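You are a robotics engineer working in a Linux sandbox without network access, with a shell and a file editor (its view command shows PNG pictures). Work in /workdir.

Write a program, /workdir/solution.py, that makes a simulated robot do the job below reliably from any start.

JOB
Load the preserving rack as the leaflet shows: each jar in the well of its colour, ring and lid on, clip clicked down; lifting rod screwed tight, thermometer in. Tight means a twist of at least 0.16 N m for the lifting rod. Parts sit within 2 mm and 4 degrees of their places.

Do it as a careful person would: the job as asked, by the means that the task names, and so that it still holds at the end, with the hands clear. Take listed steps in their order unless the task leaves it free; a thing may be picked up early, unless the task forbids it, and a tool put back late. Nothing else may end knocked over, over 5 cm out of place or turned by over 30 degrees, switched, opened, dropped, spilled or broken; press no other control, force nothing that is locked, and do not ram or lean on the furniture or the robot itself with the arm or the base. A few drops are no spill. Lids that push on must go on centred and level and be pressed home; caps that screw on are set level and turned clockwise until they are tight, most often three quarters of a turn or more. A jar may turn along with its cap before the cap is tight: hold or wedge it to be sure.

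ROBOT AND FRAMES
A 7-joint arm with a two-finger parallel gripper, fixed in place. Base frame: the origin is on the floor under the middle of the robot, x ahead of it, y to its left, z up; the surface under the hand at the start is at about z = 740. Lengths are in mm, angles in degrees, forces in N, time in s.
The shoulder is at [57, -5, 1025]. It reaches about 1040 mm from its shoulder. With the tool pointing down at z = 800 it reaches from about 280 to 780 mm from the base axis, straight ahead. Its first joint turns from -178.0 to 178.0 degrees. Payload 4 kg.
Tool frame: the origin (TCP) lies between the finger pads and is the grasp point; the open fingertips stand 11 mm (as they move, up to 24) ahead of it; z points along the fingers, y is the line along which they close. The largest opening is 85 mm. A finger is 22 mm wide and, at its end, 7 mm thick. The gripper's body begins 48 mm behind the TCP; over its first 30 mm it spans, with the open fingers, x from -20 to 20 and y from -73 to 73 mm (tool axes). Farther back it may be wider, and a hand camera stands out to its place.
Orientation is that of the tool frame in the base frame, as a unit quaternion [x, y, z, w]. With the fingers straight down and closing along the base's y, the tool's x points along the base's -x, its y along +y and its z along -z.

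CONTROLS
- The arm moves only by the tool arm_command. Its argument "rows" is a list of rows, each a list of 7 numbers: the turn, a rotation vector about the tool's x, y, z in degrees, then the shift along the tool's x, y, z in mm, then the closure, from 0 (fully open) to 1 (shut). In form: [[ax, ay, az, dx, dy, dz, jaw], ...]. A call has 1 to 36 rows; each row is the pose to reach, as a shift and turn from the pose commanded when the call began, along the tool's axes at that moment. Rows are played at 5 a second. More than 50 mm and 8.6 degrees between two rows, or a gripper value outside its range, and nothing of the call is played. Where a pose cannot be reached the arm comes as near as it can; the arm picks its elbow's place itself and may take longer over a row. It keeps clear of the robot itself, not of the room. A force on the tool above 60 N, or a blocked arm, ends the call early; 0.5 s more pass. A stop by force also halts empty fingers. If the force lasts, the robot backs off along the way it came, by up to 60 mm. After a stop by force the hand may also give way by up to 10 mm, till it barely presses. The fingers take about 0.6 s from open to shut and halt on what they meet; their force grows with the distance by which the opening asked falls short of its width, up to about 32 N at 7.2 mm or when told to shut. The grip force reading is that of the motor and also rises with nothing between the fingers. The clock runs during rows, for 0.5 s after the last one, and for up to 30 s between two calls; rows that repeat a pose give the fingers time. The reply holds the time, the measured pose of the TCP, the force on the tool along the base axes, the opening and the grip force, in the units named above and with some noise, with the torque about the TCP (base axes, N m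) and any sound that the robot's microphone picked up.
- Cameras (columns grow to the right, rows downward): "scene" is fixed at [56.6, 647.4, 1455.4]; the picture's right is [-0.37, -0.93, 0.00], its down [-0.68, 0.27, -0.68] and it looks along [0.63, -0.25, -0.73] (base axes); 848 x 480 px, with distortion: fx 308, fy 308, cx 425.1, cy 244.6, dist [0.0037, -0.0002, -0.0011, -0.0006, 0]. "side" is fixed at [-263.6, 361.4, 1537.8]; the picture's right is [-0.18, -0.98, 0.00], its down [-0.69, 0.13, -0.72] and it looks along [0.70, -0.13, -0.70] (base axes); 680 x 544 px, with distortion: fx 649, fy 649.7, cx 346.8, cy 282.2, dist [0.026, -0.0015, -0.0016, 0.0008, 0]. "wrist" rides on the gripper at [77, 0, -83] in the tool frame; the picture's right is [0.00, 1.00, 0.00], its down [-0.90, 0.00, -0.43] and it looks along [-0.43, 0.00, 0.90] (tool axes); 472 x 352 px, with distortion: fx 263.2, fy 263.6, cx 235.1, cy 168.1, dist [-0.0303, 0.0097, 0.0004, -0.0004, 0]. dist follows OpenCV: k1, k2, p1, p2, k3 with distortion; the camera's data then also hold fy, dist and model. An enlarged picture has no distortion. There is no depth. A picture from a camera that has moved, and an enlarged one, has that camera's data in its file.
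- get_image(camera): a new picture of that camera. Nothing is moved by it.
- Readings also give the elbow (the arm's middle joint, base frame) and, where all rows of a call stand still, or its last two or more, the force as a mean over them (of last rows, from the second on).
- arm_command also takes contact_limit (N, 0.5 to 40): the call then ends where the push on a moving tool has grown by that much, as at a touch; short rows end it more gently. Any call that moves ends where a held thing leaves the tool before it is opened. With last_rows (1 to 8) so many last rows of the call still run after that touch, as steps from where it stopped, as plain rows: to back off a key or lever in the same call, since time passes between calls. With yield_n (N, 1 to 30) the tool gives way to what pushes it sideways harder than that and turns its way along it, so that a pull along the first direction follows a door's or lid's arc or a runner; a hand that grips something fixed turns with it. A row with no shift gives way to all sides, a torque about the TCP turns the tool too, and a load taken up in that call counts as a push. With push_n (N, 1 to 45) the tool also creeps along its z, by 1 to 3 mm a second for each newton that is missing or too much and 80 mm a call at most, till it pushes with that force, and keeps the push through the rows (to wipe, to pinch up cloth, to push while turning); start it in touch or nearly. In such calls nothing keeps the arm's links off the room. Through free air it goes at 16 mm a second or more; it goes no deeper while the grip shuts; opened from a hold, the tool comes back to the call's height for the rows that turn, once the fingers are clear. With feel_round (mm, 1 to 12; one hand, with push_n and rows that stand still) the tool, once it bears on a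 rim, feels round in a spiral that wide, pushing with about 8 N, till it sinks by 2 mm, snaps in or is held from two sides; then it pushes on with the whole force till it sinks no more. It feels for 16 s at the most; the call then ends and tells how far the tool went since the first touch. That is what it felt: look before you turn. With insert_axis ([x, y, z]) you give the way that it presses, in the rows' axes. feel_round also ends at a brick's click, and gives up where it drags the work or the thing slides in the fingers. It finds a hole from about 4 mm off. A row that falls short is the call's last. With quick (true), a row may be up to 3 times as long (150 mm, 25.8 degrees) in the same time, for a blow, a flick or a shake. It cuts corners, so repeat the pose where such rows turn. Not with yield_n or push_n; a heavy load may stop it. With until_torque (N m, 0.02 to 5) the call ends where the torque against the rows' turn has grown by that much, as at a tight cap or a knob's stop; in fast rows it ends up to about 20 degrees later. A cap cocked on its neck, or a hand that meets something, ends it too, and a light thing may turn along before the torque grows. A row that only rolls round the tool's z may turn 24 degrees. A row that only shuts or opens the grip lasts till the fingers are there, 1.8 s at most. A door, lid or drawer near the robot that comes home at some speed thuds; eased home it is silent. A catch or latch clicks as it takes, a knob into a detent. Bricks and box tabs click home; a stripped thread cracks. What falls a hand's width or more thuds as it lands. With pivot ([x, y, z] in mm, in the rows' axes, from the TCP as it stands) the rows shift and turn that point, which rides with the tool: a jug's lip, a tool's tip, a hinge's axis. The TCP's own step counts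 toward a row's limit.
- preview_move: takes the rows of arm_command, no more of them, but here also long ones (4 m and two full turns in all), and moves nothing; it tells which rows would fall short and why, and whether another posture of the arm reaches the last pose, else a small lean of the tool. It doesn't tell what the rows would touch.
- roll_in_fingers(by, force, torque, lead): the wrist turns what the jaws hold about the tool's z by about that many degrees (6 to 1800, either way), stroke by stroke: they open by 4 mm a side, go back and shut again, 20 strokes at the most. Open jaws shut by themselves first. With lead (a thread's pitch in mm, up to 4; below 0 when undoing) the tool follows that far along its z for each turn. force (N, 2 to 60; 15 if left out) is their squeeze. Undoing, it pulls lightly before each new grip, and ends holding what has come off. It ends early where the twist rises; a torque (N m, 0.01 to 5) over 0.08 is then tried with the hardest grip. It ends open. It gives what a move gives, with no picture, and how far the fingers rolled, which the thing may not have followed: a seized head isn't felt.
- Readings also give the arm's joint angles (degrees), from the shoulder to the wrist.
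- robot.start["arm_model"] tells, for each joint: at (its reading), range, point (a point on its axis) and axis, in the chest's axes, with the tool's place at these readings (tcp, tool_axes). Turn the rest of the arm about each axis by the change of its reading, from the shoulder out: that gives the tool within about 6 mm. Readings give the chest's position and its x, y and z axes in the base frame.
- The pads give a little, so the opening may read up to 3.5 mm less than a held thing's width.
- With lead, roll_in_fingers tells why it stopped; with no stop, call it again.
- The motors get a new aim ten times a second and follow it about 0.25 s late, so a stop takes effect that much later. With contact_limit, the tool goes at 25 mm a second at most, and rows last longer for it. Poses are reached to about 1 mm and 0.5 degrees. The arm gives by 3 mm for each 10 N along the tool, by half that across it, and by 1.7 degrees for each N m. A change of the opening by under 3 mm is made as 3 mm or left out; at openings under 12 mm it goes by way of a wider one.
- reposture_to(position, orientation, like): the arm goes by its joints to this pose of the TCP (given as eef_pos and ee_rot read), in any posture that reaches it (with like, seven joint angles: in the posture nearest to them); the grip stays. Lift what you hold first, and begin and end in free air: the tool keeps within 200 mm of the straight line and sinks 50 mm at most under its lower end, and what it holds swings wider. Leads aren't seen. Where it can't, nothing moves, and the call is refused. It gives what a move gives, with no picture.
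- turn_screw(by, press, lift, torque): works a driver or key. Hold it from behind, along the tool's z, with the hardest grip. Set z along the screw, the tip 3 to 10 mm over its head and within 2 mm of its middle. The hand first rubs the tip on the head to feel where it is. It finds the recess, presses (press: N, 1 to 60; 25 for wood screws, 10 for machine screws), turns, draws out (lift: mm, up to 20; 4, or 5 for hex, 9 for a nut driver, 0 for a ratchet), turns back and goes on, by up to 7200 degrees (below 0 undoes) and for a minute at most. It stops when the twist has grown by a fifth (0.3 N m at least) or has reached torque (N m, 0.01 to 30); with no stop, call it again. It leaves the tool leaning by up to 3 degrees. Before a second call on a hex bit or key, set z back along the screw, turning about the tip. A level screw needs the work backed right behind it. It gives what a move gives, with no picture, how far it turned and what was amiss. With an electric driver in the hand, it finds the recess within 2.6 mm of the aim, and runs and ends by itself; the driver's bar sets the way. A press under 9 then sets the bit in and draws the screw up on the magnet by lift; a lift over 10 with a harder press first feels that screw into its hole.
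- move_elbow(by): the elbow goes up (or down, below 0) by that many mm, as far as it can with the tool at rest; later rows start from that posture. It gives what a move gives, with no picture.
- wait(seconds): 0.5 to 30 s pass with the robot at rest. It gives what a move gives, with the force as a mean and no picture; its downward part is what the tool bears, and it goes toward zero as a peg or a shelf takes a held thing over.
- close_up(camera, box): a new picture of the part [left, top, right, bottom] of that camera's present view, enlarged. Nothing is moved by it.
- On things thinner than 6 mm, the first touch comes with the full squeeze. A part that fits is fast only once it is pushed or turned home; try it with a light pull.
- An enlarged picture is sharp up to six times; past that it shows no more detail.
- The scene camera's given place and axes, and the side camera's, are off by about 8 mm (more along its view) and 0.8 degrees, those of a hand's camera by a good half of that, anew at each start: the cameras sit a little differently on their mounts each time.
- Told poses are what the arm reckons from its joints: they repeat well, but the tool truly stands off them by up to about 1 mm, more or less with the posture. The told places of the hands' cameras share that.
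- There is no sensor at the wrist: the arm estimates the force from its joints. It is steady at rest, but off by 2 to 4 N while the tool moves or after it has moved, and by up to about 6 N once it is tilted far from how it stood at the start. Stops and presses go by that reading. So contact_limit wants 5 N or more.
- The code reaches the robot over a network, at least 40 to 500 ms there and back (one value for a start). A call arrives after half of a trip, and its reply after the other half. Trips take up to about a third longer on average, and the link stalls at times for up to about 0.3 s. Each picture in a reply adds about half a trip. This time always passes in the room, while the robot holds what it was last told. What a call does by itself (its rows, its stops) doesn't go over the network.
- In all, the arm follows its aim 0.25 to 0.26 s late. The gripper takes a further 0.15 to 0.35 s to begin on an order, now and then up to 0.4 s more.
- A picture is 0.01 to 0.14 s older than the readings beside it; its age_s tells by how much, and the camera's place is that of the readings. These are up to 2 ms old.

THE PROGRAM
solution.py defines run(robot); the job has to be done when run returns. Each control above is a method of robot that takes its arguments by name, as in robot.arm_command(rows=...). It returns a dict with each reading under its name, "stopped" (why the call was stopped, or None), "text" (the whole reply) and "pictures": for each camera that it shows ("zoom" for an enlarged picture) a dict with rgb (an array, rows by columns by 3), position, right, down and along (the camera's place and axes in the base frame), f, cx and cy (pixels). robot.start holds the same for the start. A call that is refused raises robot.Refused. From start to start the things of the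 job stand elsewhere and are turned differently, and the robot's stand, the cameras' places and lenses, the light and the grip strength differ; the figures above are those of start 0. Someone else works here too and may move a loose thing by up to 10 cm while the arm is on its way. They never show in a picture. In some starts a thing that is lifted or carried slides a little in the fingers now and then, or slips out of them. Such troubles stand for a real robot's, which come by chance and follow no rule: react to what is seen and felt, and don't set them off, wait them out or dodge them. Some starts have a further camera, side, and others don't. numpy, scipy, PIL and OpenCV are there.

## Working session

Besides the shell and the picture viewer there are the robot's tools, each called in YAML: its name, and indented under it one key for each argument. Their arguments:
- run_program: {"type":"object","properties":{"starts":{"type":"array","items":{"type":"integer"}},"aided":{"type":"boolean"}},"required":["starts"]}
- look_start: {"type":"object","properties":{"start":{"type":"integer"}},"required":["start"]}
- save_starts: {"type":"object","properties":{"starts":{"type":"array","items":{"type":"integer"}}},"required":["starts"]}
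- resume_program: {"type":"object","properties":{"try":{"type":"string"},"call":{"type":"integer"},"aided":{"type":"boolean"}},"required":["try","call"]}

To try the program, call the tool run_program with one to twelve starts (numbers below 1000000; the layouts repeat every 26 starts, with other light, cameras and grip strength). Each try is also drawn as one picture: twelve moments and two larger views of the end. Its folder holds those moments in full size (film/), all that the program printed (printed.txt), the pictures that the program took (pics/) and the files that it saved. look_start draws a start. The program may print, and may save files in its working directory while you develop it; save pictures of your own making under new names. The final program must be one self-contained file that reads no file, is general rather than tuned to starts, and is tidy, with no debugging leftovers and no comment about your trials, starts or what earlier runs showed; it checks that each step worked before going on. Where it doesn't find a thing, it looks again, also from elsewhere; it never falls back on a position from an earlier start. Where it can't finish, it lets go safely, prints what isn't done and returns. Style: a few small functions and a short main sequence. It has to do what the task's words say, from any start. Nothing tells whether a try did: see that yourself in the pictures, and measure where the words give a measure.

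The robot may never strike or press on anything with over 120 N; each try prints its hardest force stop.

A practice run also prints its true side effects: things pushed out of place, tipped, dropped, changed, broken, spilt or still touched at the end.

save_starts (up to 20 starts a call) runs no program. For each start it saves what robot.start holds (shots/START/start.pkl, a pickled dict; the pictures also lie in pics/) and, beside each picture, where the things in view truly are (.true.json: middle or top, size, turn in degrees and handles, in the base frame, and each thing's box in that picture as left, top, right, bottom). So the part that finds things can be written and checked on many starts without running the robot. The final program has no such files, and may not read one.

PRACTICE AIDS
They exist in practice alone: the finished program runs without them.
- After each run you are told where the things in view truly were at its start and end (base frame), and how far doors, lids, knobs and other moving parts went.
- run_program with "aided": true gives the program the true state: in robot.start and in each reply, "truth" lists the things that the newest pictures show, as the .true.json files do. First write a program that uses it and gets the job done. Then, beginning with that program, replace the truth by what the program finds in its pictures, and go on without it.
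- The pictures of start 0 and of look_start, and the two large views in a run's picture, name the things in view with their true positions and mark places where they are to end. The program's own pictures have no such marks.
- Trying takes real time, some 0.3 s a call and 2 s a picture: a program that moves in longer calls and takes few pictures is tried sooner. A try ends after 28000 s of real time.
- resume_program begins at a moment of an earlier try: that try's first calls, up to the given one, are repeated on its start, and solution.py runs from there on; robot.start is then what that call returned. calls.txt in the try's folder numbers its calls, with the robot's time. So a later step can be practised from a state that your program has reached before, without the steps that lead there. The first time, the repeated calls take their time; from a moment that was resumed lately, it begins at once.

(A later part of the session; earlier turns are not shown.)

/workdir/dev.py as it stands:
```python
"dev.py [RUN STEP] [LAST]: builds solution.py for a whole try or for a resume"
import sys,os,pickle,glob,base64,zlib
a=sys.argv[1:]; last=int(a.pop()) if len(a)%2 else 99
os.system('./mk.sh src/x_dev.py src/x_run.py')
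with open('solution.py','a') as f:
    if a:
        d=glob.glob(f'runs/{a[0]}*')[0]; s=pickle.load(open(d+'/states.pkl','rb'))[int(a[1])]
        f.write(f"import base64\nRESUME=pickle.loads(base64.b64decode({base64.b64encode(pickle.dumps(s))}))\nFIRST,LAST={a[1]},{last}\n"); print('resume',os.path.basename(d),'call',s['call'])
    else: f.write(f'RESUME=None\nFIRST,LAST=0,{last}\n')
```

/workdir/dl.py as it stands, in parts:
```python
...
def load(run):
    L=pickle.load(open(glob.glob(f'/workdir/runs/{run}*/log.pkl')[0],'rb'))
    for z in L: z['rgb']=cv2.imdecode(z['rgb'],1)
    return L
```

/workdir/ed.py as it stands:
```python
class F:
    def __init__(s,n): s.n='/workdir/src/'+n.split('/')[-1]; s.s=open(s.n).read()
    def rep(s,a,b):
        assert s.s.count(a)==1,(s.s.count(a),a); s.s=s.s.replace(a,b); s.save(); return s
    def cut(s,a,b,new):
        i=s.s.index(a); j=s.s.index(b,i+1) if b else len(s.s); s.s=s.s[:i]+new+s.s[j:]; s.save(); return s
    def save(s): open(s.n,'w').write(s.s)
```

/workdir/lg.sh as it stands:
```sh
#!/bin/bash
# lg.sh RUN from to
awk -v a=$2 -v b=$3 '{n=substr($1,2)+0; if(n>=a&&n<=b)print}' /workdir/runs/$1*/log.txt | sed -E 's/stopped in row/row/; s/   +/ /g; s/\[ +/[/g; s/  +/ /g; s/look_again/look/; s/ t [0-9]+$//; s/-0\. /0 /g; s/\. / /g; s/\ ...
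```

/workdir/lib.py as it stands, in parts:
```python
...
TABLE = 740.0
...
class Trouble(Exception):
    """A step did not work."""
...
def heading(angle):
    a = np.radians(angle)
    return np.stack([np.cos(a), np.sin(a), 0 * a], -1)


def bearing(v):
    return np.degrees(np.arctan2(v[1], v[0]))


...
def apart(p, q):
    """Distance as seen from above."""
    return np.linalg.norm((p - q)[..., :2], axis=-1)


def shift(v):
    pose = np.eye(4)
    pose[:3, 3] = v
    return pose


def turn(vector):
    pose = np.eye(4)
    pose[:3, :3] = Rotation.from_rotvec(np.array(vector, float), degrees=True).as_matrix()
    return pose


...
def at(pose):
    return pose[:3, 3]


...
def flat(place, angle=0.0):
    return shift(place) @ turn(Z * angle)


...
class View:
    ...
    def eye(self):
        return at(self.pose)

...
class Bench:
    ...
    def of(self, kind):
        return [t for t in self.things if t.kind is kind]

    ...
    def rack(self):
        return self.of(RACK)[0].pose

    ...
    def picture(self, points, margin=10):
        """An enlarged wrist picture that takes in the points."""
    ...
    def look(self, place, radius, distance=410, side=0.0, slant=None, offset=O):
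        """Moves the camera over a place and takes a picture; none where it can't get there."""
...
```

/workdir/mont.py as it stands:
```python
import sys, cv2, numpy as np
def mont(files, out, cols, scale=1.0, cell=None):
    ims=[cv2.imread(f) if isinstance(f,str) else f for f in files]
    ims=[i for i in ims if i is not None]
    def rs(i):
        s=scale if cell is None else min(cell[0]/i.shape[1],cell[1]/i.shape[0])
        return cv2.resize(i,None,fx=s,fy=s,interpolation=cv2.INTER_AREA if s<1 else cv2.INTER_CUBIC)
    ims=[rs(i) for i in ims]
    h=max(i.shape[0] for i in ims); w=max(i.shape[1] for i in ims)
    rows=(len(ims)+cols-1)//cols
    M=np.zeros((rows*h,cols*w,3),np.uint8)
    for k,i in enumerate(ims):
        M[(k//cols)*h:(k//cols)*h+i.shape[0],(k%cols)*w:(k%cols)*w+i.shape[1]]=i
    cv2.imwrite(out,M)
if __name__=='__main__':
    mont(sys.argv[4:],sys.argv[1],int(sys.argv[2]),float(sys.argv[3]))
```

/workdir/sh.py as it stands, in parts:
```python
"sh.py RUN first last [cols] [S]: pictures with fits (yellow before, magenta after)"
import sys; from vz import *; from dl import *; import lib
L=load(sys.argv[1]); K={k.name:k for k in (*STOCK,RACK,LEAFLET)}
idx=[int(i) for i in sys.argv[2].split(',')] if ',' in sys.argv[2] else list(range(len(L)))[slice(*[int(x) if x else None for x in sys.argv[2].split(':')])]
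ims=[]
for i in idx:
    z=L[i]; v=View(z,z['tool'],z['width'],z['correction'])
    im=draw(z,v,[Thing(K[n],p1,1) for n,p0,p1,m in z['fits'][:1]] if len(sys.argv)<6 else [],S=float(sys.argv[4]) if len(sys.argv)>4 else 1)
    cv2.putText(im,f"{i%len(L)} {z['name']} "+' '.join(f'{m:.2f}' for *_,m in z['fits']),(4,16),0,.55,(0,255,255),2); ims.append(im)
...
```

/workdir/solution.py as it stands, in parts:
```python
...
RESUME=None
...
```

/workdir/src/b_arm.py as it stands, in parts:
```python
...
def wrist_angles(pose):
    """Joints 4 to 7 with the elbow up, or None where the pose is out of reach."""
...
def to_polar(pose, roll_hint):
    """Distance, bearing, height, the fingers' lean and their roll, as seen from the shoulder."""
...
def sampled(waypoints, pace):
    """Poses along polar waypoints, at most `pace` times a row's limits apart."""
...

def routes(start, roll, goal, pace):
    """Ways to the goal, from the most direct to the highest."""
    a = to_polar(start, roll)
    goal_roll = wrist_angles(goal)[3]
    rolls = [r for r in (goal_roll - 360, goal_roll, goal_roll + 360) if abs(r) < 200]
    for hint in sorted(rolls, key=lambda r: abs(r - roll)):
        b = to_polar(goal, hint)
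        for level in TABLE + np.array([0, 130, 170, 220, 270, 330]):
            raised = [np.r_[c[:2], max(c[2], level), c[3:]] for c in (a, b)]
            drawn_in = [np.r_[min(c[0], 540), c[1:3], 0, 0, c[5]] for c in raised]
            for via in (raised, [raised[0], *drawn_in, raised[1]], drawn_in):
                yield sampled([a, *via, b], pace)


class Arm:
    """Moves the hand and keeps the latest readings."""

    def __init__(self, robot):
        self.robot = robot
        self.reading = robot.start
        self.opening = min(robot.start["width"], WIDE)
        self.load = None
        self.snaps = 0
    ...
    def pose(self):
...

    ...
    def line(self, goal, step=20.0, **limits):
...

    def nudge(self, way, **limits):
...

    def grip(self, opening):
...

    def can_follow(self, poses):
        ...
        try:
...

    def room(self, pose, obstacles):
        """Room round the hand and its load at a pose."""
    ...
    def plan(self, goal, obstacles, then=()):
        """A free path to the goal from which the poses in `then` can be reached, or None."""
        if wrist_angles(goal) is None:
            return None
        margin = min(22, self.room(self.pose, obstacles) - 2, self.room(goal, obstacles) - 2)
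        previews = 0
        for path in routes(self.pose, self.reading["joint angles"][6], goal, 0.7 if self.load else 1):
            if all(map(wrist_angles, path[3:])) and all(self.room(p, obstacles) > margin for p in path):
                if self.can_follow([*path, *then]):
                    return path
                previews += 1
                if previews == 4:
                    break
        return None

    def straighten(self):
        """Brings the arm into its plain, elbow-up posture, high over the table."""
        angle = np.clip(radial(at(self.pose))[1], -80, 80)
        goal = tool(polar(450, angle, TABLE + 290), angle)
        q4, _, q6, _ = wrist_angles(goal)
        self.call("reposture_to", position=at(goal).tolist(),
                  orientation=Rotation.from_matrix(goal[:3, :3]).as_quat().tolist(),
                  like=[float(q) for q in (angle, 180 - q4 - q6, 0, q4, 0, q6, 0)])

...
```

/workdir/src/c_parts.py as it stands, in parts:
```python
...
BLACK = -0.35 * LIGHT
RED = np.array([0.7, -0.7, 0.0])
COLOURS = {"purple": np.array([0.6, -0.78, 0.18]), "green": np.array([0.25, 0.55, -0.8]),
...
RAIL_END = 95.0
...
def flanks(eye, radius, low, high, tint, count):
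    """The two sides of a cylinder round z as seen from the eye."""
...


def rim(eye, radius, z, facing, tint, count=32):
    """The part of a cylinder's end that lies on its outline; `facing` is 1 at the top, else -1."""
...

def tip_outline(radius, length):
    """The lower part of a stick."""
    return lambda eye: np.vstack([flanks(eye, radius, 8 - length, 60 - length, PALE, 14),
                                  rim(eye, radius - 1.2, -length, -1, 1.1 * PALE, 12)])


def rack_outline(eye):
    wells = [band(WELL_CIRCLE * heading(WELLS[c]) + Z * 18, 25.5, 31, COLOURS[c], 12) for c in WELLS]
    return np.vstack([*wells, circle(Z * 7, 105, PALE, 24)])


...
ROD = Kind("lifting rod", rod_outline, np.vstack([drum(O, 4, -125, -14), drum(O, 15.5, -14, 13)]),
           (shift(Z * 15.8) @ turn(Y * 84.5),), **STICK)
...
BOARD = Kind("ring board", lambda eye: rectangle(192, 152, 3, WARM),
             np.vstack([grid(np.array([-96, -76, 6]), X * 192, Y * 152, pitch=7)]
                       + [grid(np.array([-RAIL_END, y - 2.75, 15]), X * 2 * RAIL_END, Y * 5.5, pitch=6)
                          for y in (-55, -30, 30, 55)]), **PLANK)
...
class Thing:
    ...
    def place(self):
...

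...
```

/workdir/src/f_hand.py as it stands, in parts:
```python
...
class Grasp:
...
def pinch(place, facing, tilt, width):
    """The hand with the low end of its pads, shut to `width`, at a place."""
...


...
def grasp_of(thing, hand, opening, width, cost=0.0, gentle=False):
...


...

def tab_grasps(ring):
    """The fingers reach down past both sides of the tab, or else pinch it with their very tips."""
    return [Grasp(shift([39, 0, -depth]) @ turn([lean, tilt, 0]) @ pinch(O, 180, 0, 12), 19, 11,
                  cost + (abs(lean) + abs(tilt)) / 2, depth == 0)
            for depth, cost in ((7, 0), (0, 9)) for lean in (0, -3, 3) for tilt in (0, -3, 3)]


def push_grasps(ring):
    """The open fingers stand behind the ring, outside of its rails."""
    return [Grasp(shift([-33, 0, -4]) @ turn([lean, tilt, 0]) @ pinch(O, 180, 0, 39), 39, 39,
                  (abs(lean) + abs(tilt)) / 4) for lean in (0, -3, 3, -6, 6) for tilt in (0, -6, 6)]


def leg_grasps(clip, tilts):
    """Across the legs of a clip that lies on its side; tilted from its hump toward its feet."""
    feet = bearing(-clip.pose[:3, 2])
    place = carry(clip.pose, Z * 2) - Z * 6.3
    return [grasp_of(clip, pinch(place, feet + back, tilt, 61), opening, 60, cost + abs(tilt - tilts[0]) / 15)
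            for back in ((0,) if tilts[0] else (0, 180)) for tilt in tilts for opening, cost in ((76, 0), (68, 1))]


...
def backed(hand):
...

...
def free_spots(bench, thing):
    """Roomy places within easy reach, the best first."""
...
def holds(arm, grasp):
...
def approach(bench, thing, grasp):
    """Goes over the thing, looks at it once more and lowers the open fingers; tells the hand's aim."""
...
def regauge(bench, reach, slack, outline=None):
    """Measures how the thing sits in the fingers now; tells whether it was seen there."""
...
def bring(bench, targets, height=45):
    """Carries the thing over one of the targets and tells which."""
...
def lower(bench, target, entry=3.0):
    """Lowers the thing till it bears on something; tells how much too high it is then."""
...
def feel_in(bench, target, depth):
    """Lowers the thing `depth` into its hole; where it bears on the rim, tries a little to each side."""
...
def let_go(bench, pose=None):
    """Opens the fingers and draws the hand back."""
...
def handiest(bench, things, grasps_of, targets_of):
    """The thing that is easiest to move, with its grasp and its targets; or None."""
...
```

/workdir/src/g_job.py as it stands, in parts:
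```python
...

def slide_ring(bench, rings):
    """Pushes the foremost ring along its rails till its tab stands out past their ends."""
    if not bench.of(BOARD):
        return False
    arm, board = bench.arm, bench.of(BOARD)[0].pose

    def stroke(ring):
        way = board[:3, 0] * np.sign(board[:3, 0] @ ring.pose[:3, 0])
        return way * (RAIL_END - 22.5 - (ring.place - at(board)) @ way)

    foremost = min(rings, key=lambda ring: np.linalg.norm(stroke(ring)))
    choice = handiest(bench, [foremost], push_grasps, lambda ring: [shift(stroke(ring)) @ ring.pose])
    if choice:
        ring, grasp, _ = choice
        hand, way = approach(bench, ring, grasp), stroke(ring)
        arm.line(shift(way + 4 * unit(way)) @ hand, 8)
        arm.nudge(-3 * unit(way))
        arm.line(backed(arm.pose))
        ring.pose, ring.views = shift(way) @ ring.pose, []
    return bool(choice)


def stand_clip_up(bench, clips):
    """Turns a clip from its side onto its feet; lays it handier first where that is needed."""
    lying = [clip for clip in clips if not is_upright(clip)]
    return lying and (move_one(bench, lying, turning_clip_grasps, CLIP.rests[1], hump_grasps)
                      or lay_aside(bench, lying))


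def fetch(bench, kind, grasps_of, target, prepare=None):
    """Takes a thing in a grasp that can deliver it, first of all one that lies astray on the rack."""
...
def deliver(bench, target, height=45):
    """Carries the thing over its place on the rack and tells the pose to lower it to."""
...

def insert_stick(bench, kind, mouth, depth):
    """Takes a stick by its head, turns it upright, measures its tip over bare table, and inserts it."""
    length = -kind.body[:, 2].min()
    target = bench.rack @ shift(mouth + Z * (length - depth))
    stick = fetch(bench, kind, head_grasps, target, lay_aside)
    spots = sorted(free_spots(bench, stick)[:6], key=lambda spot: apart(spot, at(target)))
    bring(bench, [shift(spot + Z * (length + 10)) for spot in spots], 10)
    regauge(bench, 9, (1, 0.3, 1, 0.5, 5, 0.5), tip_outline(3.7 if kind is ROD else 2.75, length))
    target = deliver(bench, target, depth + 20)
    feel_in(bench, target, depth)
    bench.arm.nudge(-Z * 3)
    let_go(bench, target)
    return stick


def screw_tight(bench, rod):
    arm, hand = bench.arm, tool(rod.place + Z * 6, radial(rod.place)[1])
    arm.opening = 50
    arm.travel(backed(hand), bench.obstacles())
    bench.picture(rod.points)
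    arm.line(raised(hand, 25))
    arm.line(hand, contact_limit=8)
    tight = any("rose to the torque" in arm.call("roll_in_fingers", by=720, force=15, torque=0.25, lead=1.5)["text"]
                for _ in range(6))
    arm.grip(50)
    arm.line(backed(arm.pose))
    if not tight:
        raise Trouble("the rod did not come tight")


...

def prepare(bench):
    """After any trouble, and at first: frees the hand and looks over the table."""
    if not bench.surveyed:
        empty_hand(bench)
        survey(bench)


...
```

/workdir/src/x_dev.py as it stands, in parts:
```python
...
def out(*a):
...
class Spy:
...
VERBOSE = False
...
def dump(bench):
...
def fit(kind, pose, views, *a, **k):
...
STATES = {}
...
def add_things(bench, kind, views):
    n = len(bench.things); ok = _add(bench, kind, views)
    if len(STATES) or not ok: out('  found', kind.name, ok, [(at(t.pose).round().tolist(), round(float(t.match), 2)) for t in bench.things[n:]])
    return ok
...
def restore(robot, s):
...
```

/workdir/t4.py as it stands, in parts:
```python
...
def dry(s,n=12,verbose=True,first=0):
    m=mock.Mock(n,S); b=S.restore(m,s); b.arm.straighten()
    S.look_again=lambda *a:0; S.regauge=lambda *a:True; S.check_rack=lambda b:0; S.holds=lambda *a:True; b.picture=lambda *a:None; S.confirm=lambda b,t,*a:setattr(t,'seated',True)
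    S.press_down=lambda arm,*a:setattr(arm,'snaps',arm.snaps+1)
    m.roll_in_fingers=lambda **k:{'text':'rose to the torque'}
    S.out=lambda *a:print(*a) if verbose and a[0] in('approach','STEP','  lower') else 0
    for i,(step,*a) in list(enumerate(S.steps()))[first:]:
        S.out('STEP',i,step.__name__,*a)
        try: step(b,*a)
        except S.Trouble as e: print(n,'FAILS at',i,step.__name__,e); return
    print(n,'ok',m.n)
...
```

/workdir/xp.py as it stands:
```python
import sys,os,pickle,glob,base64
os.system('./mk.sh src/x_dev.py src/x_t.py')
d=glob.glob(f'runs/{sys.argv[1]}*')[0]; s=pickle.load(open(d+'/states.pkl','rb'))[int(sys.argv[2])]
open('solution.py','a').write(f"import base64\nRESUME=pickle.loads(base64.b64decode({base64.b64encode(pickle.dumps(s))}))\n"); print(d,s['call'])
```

```bash
cd /workdir && ./lg.sh 027_start6 224 232 170 | grep -v found; grep -h "rackcheck" runs/027*/log.txt | awk '{print $5":"$7}' | tr '\n' ' '; echo; ./lg.sh 027_start7 735 830 190 | sed -n '/STEP 16/,$p'; ./lg.sh 027_start2 735 830 190 | sed -n '/STEP 16/,$p'
```

```text
[224] arm_ [301.7, 443.4, 779.8] F [0.7, -1.5, 1.9] w 59.7 row 1: TOUCH 
[224] lower [505 61 765 -50 2 88] err [0.1 -0.3 15.1] [0.1 -0.3 0.1]
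[224] !! seat_clip: the place to set it down is not free
[230] arm_ [641.7, 151.8, 766.6] F [0.1, 3.4, 0.9] w 59.7 row 1: TOUCH 
[230] lower [600 15 764 39 11 105] err [0.9 0.2 2.5] [-0.2 0.3 -0.3]
150:0.89 151:0.86 137:0.92 139:0.99 106:1.00 135:0.94 133:0.99 106:1.00 107:1.00 106:1.00 125:1.00 114:0.98 111:1.00 120:0.95 117:0.98 124:0.97 30:0.95 67:0.91 147:0.93 143:0.90 129:0.94 110:0.99 108:1.00 133:0.94 123:0.99 106:0.99 108:1.00 108:0.90 91:0.96 130:0.83 126:0.97 100:1.00 109:1.00 128:0.96 100:1.00 100:0.95 100:1.00 141:0.95 135:1.00 124:1.00 124:0.99 124:0.95 114:0.96 47:0.77 100:0.98 
[771] STEP 16 seat_rod
[771] approach lifting rod polar [606 -49 767 45 1 91] open 47 cost 0.0
[774] look #163 lifting rod m 1.00 d [0.9 0.7 0 ] [0 0 -0.1] [467.2 -449 755.8] yaw -137.8 tilt 84.5 
[779] width 31.2
[782] regauge #164 lifting rod m 0.18 d [0 0 0] [-0.1 0.8 0.1] [485.2 -271 885 ] yaw -104.7 tilt 0.8 
[785] rackcheck #165 n 47 plain 0.77
[788] arm_ [511.0, 17.8, 900.5] F [0.2, -0.7, -0.8] w 31.2 row 1: TOUCH 
[788] lower [452 2 898 -39 -10 104] err [-0.2 -0.7 2.1] [0 -0.3 0.1]
[797] roll [513.7, 8.5, 889.1] F [-0.5, -3.0, -0.3] w 46.8 fingers rolled: 720.0 | strokes: 5 [32.0, 36.0, 48.5, 99.2, -30.6, 59.8, -151.6]
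[798] roll [514.3, 8.3, 887.3] F [-0.3, -1.8, -1.2] w 46.8 fingers rolled: 720.0 | strokes: 5 [30.9, 35.7, 47.5, 99.4, -31.0, 59.4, -150.5]
[799] roll [513.7, 7.5, 885.4] F [0.4, -3.1, -1.8] w 46.0 the twist at the wrist rose to the torque asked for fingers rolled: 682.0 | strokes: 6 [21.0, 31.8, 31.3, 99.7, -21.1, 54.6, -99.6]
[801] STEP 17 seat_thermometer
[801] approach thermometer polar [662 -39 772 32 -31 46] open 58 cost 0.0
[804] look #167 thermometer m 0.78 d [1.6 0.9 0 ] [0 0 -0.5] [582.8 -413.1 764.5] yaw -173.0 tilt 79.2 TRUE [634.0, -406.0, 752.0] yaw -83.0 tilt 80 z [721.0, 783.0]
[804] look #167 thermometer m 0.71 d [-1.5 -0.1 -5.1] [0 0.7 0.1] [584.2 -412.8 759.4] yaw -172.9 tilt 79.9 
[809] width 41.6
[812] regauge #168 thermometer m 0.05 d [-0.3 0 0 ] [0 -11.9 0 ] [471.4 -293 867.6] yaw -89.8 tilt 11.9 TRUE [472.0, -292.0, 816.0] yaw 1.0 tilt 0 z [759.0, 873.0]
[815] rackcheck #169 n 100 plain 0.98
[818] arm_ [518.5, -83.8, 862.8] F [-1.1, -2.1, 2.0] w 41.6 row 3: TOUCH 
[818] lower [467 -10 862 30 16 -63] err [-0.5 1.1 0.6] [0.3 0.2 0.2]
[824] repo [494.2, -119.5, 1030.3] F [-2.0, -0.9, -2.4] w 58.0 [-15.3, 20.3, 0.3, 84.3, 0.1, 75.4, 0.2]
[824] real 721.4334282875061
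[738] STEP 16 seat_rod
[738] approach lifting rod polar [574 17 767 18 -34 28] open 47 cost 0.7
[741] look #153 lifting rod m 0.93 d [0.9 0.3 0 ] [0 0 0.1] [614.1 176.3 755.2] yaw -134.6 tilt 84.6 
[741] look #153 lifting rod m 0.96 d [-0.2 -0.1 -0.9] [0 0.5 0 ] [614.2 176.5 754.3] yaw -134.6 tilt 85.2 
[746] width 32.0
[749] regauge #154 lifting rod m 0.17 d [0.1 -0.1 0.1] [0.3 1.3 -0.3] [535.8 63.8 884.5] yaw -45.1 tilt 1.7 
[752] rackcheck #155 n 30 plain 0.95
[755] arm_ [476.2, 271.7, 897.4] F [3.7, 0.9, -1.4] w 32.0 row 1: TOUCH 
[755] lower [497 33 897 -46 4 86] err [1.2 -2.1 0.5] [0.1 -0.2 0.1]
[764] roll [481.1, 263.4, 890.2] F [2.0, 1.7, 0.0] w 47.2 fingers rolled: 720.0 | strokes: 5 [56.0, 37.9, 40.1, 90.9, -27.5, 61.2, -156.8]
[765] roll [481.3, 263.2, 888.3] F [3.3, 1.9, 0.5] w 47.2 fingers rolled: 720.0 | strokes: 5 [56.4, 38.3, 40.7, 91.1, -27.9, 61.1, -156.4]
[766] roll [481.0, 262.8, 886.8] F [1.8, 1.3, 0.7] w 47.2 the twist at the wrist rose to the torque asked for fingers rolled: 684.0 | strokes: 6 [46.7, 35.1, 24.1, 91.0, -17.0, 57.2, -99.0]
[768] STEP 17 seat_thermometer
[768] approach thermometer polar [729 4 774 -4 -7 60] open 18 cost 0.4
[771] look #157 thermometer m 0.82 d [-0.5 0.3 0 ] [0 0 0.4] [801.7 70.4 761.1] yaw 65.2 tilt 80.0 TRUE [781.0, 25.0, 752.0] yaw 155.0 tilt 80 z [721.0, 783.0]
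[771] look #157 thermometer m 0.84 d [0.1 0.1 1.5] [0 -1.1 -0.1] [801.6 70.5 762.6] yaw 65.2 tilt 79.0 
[776] width 6.0
[781] arm_ [663.7, -11.1, 774.9] F [1.5, 1.6, -0.3] w 6.0 row 1: TOUCH 
[781] lower [603 -1 773 0 -8 91] err [0.5 -0.5 1.6] [0 0.2 -0.1]
[783] approach thermometer polar [605 2 768 -45 1 -91] open 58 cost 0.0
[786] look #158 thermometer m 0.85 d [0.5 -3.6 0 ] [0 0 -2.1] [668.7 19.4 760.6] yaw 89.8 tilt 80.0 TRUE [669.0, -31.0, 752.0] yaw -178.0 tilt 80 z [718.0, 786.0]
[791] width 41.2
[794] regauge #159 thermometer m 0.05 d [-0.2 0 0 ] [0.2 -7.2 -0.1] [629.8 105.3 866.5] yaw 59.6 tilt 7.3 TRUE [630.0, 106.0, 815.0] yaw 161.0 tilt 0 z [759.0, 872.0]
[797] rackcheck #160 n 67 plain 0.91
[800] arm_ [549.4, 320.2, 862.9] F [4.8, 2.1, -0.4] w 41.2 row 3: TOUCH 
[800] lower [584 33 862 34 6 -79] err [1.1 0 0.6] [-0.1 -0.1 0.3]
[806] repo [455.7, 214.5, 1030.4] F [2.6, 0.5, -2.5] w 58.0 [27.8, 20.3, -0.7, 84.3, 0.2, 75.3, -0.1]
[806] real 749.8970537185669
```

```bash
cd /workdir && python sh.py 027_start7 164,166,168,170 4 .7; cp tmp/m.png tmp/m2.png; python sh.py 027_start2 154,156,159,161 4 .7; python mont.py tmp/m.png 1 1 tmp/m2.png tmp/m.png
```

```text
(no output)
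```

View /workdir/tmp/m.png

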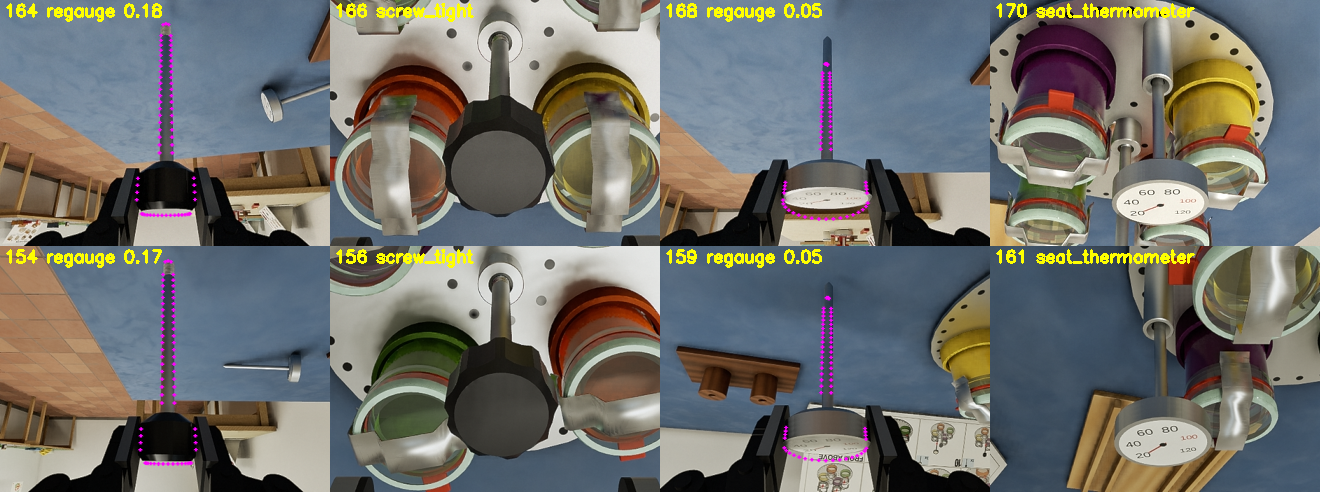

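```bash
cd /workdir && python - <<'P'
from ed import F
f=F('b_arm.py')
f.rep('''    for hint in sorted(rolls, key=lambda r: abs(r - roll)):
        b = to_polar(goal, hint)
        for level in TABLE + np.array([0, 130, 170, 220, 270, 330]):
            raised = [np.r_[c[:2], max(c[2], level), c[3:]] for c in (a, b)]
            drawn_in = [np.r_[min(c[0], 540), c[1:3], 0, 0, c[5]] for c in raised]
            for via in (raised, [raised[0], *drawn_in, raised[1]], drawn_in):
                yield sampled([a, *via, b], pace)
''','''    return [routes(a, to_polar(goal, r), pace) for r in sorted(rolls, key=lambda r: max(abs(r), 165) * 9 + abs(r - roll))]
''')
f.cut('def routes(start','class Arm:','''def routes(a, b, pace):
    """Ways between two polar poses, from the most direct to the highest."""
    for level in TABLE + np.array([0, 130, 170, 220, 270, 330]):
        raised = [np.r_[c[:2], max(c[2], level), c[3:]] for c in (a, b)]
        drawn_in = [np.r_[min(c[0], 540), c[1:3], 0, 0, c[5]] for c in raised]
        for via in (raised, [raised[0], *drawn_in, raised[1]], drawn_in):
            yield sampled([a, *via, b], pace)


''')
f.cut('        previews = 0\n','    def straighten(','''
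        def is_free(path):
            return all(map(wrist_angles, path[3:])) and all(self.room(p, obstacles) > margin for p in path)

        start, roll = to_polar(self.pose, self.reading["joint angles"][6]), wrist_angles(goal)[3]
        for roll in [r for r in (roll, roll - 360, roll + 360) if abs(r) < 200]:
            paths = filter(is_free, routes(start, to_polar(goal, roll), 0.7 if self.load else 1))
            for path in itertools.islice(paths, 4):
                if self.can_follow([*path, *then]):
                    return path
        return None

''')
f=F('c_parts.py')
f.cut('def tip_outline(','def rack_outline(','''def tip_outline(radius, length):
    """The lower part of a stick that is held upright over the table."""
    return lambda eye: np.vstack([flanks(eye, radius, 8 - length, 60 - length, SHADE, 14),
                                  rim(eye, 3 * radius - 7.5, -length, -1, 1.1 * SHADE, 12)])


''')
f.rep('''RED = np''','''SHADE = np.array([0.1, -0.2, -0.9])
RED = np''')
f=F('f_hand.py')
f.cut('def tab_grasps(','def leg_grasps(','''def tab_grasps(ring):
    """The fingers reach down past both sides of the tab, or else pinch it with their very tips."""
    return [Grasp(shift([x, 0, -depth]) @ turn([lean, tilt, 0]) @ pinch(O, 180, 0, 12), 19, 11,
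                  cost + (abs(lean) + abs(tilt)) / 2, depth == 0)
            for x, depth, cost in ((39, 7, 0), (41, 7, 2), (39, 0, 9))
            for lean in (0, -3, 3) for tilt in (0, -3, 3)]


def push_grasps(ring, way):
    """The open fingers stand behind the ring, outside of its rails."""
    behind = flat(ring.place, bearing(way)) @ shift([-33, 0, -4])
    return [grasp_of(ring, behind @ turn([lean, tilt, 0]) @ pinch(O, 180, 0, 39), 39, 39,
                     (abs(lean) + abs(tilt)) / 4) for lean in (0, -3, 3, -6, 6) for tilt in (0, -6, 6)]


''')
f=F('g_job.py')
f.cut('def slide_ring(','def stand_clip_up(','''def slide_ring(bench, rings):
    """Pushes the foremost ring along its rails till its tab stands out past their ends."""
    if not bench.of(BOARD):
        return False
    arm, board = bench.arm, bench.of(BOARD)[0]

    def rail(ring):
        return board.pose[:3, 0] * np.sign(board.pose[:3, 0] @ ring.pose[:3, 0])

    def stroke(ring):
        return 1.025 * (RAIL_END - 22 - (ring.place - board.place) @ rail(ring))

    ring = min(rings, key=stroke)
    way = rail(ring)
    choice = handiest(bench, [ring], lambda r: push_grasps(r, way), lambda r: [shift(way * stroke(r)) @ r.pose])
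    if choice:
        arm.line(approach(bench, ring, choice[1]) + shift(way * (stroke(ring) + 4)) - np.eye(4), 8)
        arm.nudge(-3 * way)
        arm.line(backed(arm.pose))
        ring.pose = shift(way * stroke(ring)) @ ring.pose
        views = bench.look(board.place, 130, 300)
        for thing in (board, *rings) if views else ():
            thing.pose, thing.views = fit(thing.kind, thing.pose, views).pose, views
    return bool(choice)


''')
f.rep('''        arm.line(approach(bench, ring, choice[1]) + shift(way * (stroke(ring) + 4)) - np.eye(4), 8)
''','''        hand = approach(bench, ring, choice[1])
        arm.line(shift(way * (stroke(ring) + 4)) @ hand, 8)
''')
f.cut('def insert_stick(','def screw_tight(','''def gauge_tip(bench, length, near):
    """Finds where the tip of the upright stick is, by touching bare table and looking at it there."""
    arm, stick = bench.arm, bench.held[0]
    spots = sorted(free_spots(bench, stick)[:6], key=lambda spot: apart(spot, near))
    high = lower(bench, bring(bench, [shift(spot + Z * length) for spot in spots], 25))
    arm.load.pose = arm.load.pose @ shift(-Z * high)
    arm.nudge(Z * 12)
    regauge(bench, 9, (0, 0.3, 0, 0.5, 5, 0.5), tip_outline(3.7 if stick.kind is ROD else 2.75, length))


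def insert_stick(bench, kind, mouth, depth):
    """Takes a stick by its head, turns it upright and stands it `depth` deep in a hole of the rack."""
    arm, length = bench.arm, -kind.body[:, 2].min()
    target = bench.rack @ shift(mouth + Z * (length - depth))
    stick = fetch(bench, kind, head_grasps, target, lay_aside)
    gauge_tip(bench, length, at(target))
    target = deliver(bench, target, depth + 20)
    feel_in(bench, target, depth)
    arm.nudge(-Z * 3)
    arm.grip(bench.held[1].opening)
    arm.grip(0)
    if not holds(arm, bench.held[1]):
        raise Trouble(f"the {kind.name} did not stay upright")
    let_go(bench, target)
    return stick


''')
f=F('x_dev.py')
f.rep("if len(STATES) or not ok: out(","if (len(STATES) and len(bench.things) > n) or not ok: out(")
f.rep("[(at(t.pose).round().tolist(), round(float(t.match), 2)) for t in bench.things[n:]]","' '.join(f'{t.place[0]:.0f},{t.place[1]:.0f}:{t.match:.2f}' for t in bench.things[n:])")
P
cat > src/x_t.py <<'P'
def run(robot):
    global VERBOSE
    bench = restore(Spy(robot), RESUME); arm = bench.arm
    try:
        target = bench.rack @ shift(Z * (26 + 125))
        stick = fetch(bench, ROD, head_grasps, target, lay_aside)
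        gauge_tip(bench, 125, at(target))
        target = deliver(bench, target, 20)
        across = bearing(arm.pose[:3, 1])
        for d, a in ((7, 0), (7, 180), (3, 0), (3, 180), (3, 90), (3, -90), (2, 0), (2, 180), (2, 90), (2, -90), (1, 0), (0, 0)):
            h = lower(bench, shift(d * heading(across + a) - Z * 3) @ target, 3) - 3; out('OFFSET', d, a, 'above boss', round(h, 1)); arm.nudge(Z * 8)
        bench.picture(stick.points)
    except Exception: out(traceback.format_exc())
    dump(bench)
P
python dev.py; ./smoke.sh; python t4.py 027_start6 027_start7 027_start6:9; python xp.py 027_start7 16
```

```text
[3] CRASH KeyError('smoke ok')
runs/027_start7 771Traceback (most recent call last):
  File "/workdir/t4.py", line 18, in <module>
    d=glob.glob(f'/workdir/runs/{r}*')[0]; dry(pickle.load(open(d+'/states.pkl','rb'))[k],int(d.split('start')[1])%26,v,k)
                                           ~~~^^^^^^^^^^^^^^^^^^^^^^^^^^^^^^^^^^^^^^^^^^^^^^^^^^^^^^^^^^^^^^^^^^^^^^^^^^^^
  File "/workdir/t4.py", line 11, in dry
    try: step(b,*a)
         ~~~~^^^^^^
  File "/workdir/solution.py", line 1357, in seat_ring
    ring = fetch(bench, RING, tab_grasps, target, slide_ring)
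  File "/workdir/solution.py", line 1319, in fetch
    if not (prepare and prepare(bench, things)):
                        ~~~~~~~^^^^^^^^^^^^^^^
  File "/workdir/solution.py", line 1298, in slide_ring
    thing.pose, thing.views = fit(thing.kind, thing.pose, views).pose, views
                              ~~~^^^^^^^^^^^^^^^^^^^^^^^^^^^^^^^
  File "/workdir/solution.py", line 1550, in fit
    t = _fit(kind, pose, views, *a, **k)
  File "/workdir/solution.py", line 639, in fit
    found = [edge_offsets(view, outline, pose, reach) for view in views]
             ~~~~~~~~~~~~^^^^^^^^^^^^^^^^^^^^^^^^^^^^
  File "/workdir/solution.py", line 1575, in edge_offsets
    r = _offsets(view, outline, pose, reach)
  File "/workdir/solution.py", line 594, in edge_offsets
    points, normals, tints = placed_edges(outline, pose, view.eye)
                                                         ^^^^^^^^
AttributeError: 'NoneType' object has no attribute 'eye'
```

```bash
cd /workdir && sed -i 's/S.look_again=lambda \*a:0;/S.look_again=lambda *a:0; S.fit=lambda k,p,*a:S.Thing(k,p);/' t4.py && sed -i 's/^def prepare(bench):/def recover(bench):/; s/^            prepare(bench)$/            recover(bench)/' src/g_job.py && python dev.py && python t4.py 027_start6 027_start7 027_start6:9; python xp.py 027_start7 16
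```

```text
6 FAILS at 15 seat_clip no clip can be taken
7 ok 374
6 FAILS at 15 seat_clip no clip can be taken
runs/027_start7 771
```

resume_program:
  try: "027_start7"
  call: 771
  aided: true

```text
start 7: the program ran to its end; ended at 1073 s after 67 calls; force stops 0; side effects: pres rod is still touched; picture: runs/028_start7/film.png
truly, at the start (base frame, mm): preserving rack middle [514.0, 8.0, 766.0], turned -178.0 degrees; green baby food jar middle [418.0, 274.0, 772.0], turned 71.0 degrees; rubber sealing ring middle [559.0, 302.0, 756.0], turned 1.0 degrees; glass jar lid middle [333.0, -165.0, 746.0], turned -144.0 degrees; orange baby food jar middle [345.0, 54.0, 772.0], turned -13.0 degrees; rubber sealing ring middle [561.0, 207.0, 756.0], turned 1.0 degrees; glass jar lid middle [353.0, -47.0, 746.0], turned 167.0 degrees; yellow baby food jar middle [368.0, 393.0, 772.0], turned 49.0 degrees; rubber sealing ring middle [644.0, 304.0, 756.0], turned 1.0 degrees; glass jar lid middle [489.0, -390.0, 746.0], turned 6.0 degrees; purple baby food jar middle [358.0, 181.0, 772.0], turned 168.0 degrees; rubber sealing ring middle [647.0, 209.0, 756.0], turned 1.0 degrees; glass jar lid middle [362.0, -287.0, 746.0], turned 71.0 degrees; preserving thermometer middle [634.0, -406.0, 752.0], turned -83.0 degrees; spring clip middle [550.0, -139.0, 748.0], turned -178.0 degrees; spring clip middle [558.0, -272.0, 748.0], turned 118.0 degrees
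truly, at the end (base frame, mm): preserving rack middle [512.0, 9.0, 766.0], turned -178.0 degrees; green baby food jar middle [557.0, 58.0, 779.0], turned 73.0 degrees; rubber sealing ring middle [561.0, -42.0, 804.0], turned 3.0 degrees; glass jar lid middle [557.0, 58.0, 811.0], turned -112.0 degrees; orange baby food jar middle [463.0, 54.0, 779.0], turned -26.0 degrees; rubber sealing ring middle [464.0, 59.0, 804.0], turned -178.0 degrees; glass jar lid middle [463.0, 53.0, 811.0], turned -176.0 degrees; yellow baby food jar middle [468.0, -40.0, 779.0], turned -24.0 degrees; rubber sealing ring middle [468.0, -44.0, 804.0], turned 4.0 degrees; glass jar lid middle [468.0, -39.0, 811.0], turned 39.0 degrees; purple baby food jar middle [561.0, -36.0, 779.0], turned 125.0 degrees; rubber sealing ring middle [557.0, 63.0, 804.0], turned -177.0 degrees; glass jar lid middle [561.0, -35.0, 811.0], turned 118.0 degrees; preserving thermometer middle [634.0, -406.0, 752.0], turned -83.0 degrees; spring clip middle [561.0, -36.0, 810.0], turned -178.0 degrees; spring clip middle [468.0, -40.0, 810.0], turned -177.0 degrees
```

```bash
cd /workdir && ./lg.sh 028 771 900 150 | grep -v "^\[[0-9]*\] lower" | sed 's/row .: TOUCH//' | paste -sd' ' | sed 's/\[\([0-9]*\)\] arm_/\n/g' | cut -c1-330; python sh.py 028 0: 4 .7
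```

```text
[771] approach lifting rod polar [606 -49 767 45 1 91] open 47 cost 0.0 [774] look #0 lifting rod m 1.00 d [0.9 0.4 0 ] [0 0 -0.1] [467 -448.7 755.8] yaw -137.8 tilt 84.5  [779] width 31.2 
 [489.1, -260.7, 879.9] F [-0.4, 0.2, -1.0] w 31.2   [786] regauge #1 lifting rod m 0.75 d [0 0.1 0 ] [-0.3 0.5 0.2] [485.9 -270.7 877 ] yaw -105.4 tilt 0.9  [789] rackcheck #2 n 47 plain 0.76 
 [517.8, 20.9, 906.9] F [-0.5, -0.8, -1.6] w 31.2   [792] OFFSET 7 0 above boss 1.1 
 [505.0, 16.5, 906.9] F [-1.3, -0.5, 0.2] w 31.2   [796] OFFSET 7 180 above boss 1.1 
 [514.7, 20.4, 906.7] F [-1.8, -1.5, -1.9] w 31.2   [800] OFFSET 3 0 above boss 0.9 
 [508.3, 17.8, 906.9] F [-0.1, -1.6, -1.9] w 31.2   [804] OFFSET 3 180 above boss 1.1 
 [510.6, 22.0, 906.8] F [0.6, -2.0, -1.0] w 31.2   [808] OFFSET 3 90 above boss 1.0 
 [511.5, 17.7, 900.3] F [-2.2, 0.5, -0.5] w 31.2   [812] OFFSET 3 -90 above boss -5.5 
 [513.1, 19.3, 906.5] F [-2.7, 0.1, -0.7] w 31.2   [816] OFFSET 2 0 above boss 0.7 
 [511.1, 17.9, 900.4] F [1.4, -3.9, -1.1] w 31.2   [820] OFFSET 2 180 above boss -5.4 
 [509.6, 18.6, 900.3] F [-3.3, -2.5, -0.4] w 31.2   [824] OFFSET 2 90 above boss -5.5 
 [509.5, 18.3, 900.0] F [-1.8, 1.7, 0.6] w 31.2   [828] OFFSET 2 -90 above boss -5.8 
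 [512.1, 19.5, 906.4] F [0.1, 0.7, -0.1] w 31.2   [832] OFFSET 1 0 above boss 0.6 
 [509.3, 18.5, 900.0] F [-2.9, -2.8, -1.3] w 31.2   [836] OFFSET 0 0 above boss -5.8
```

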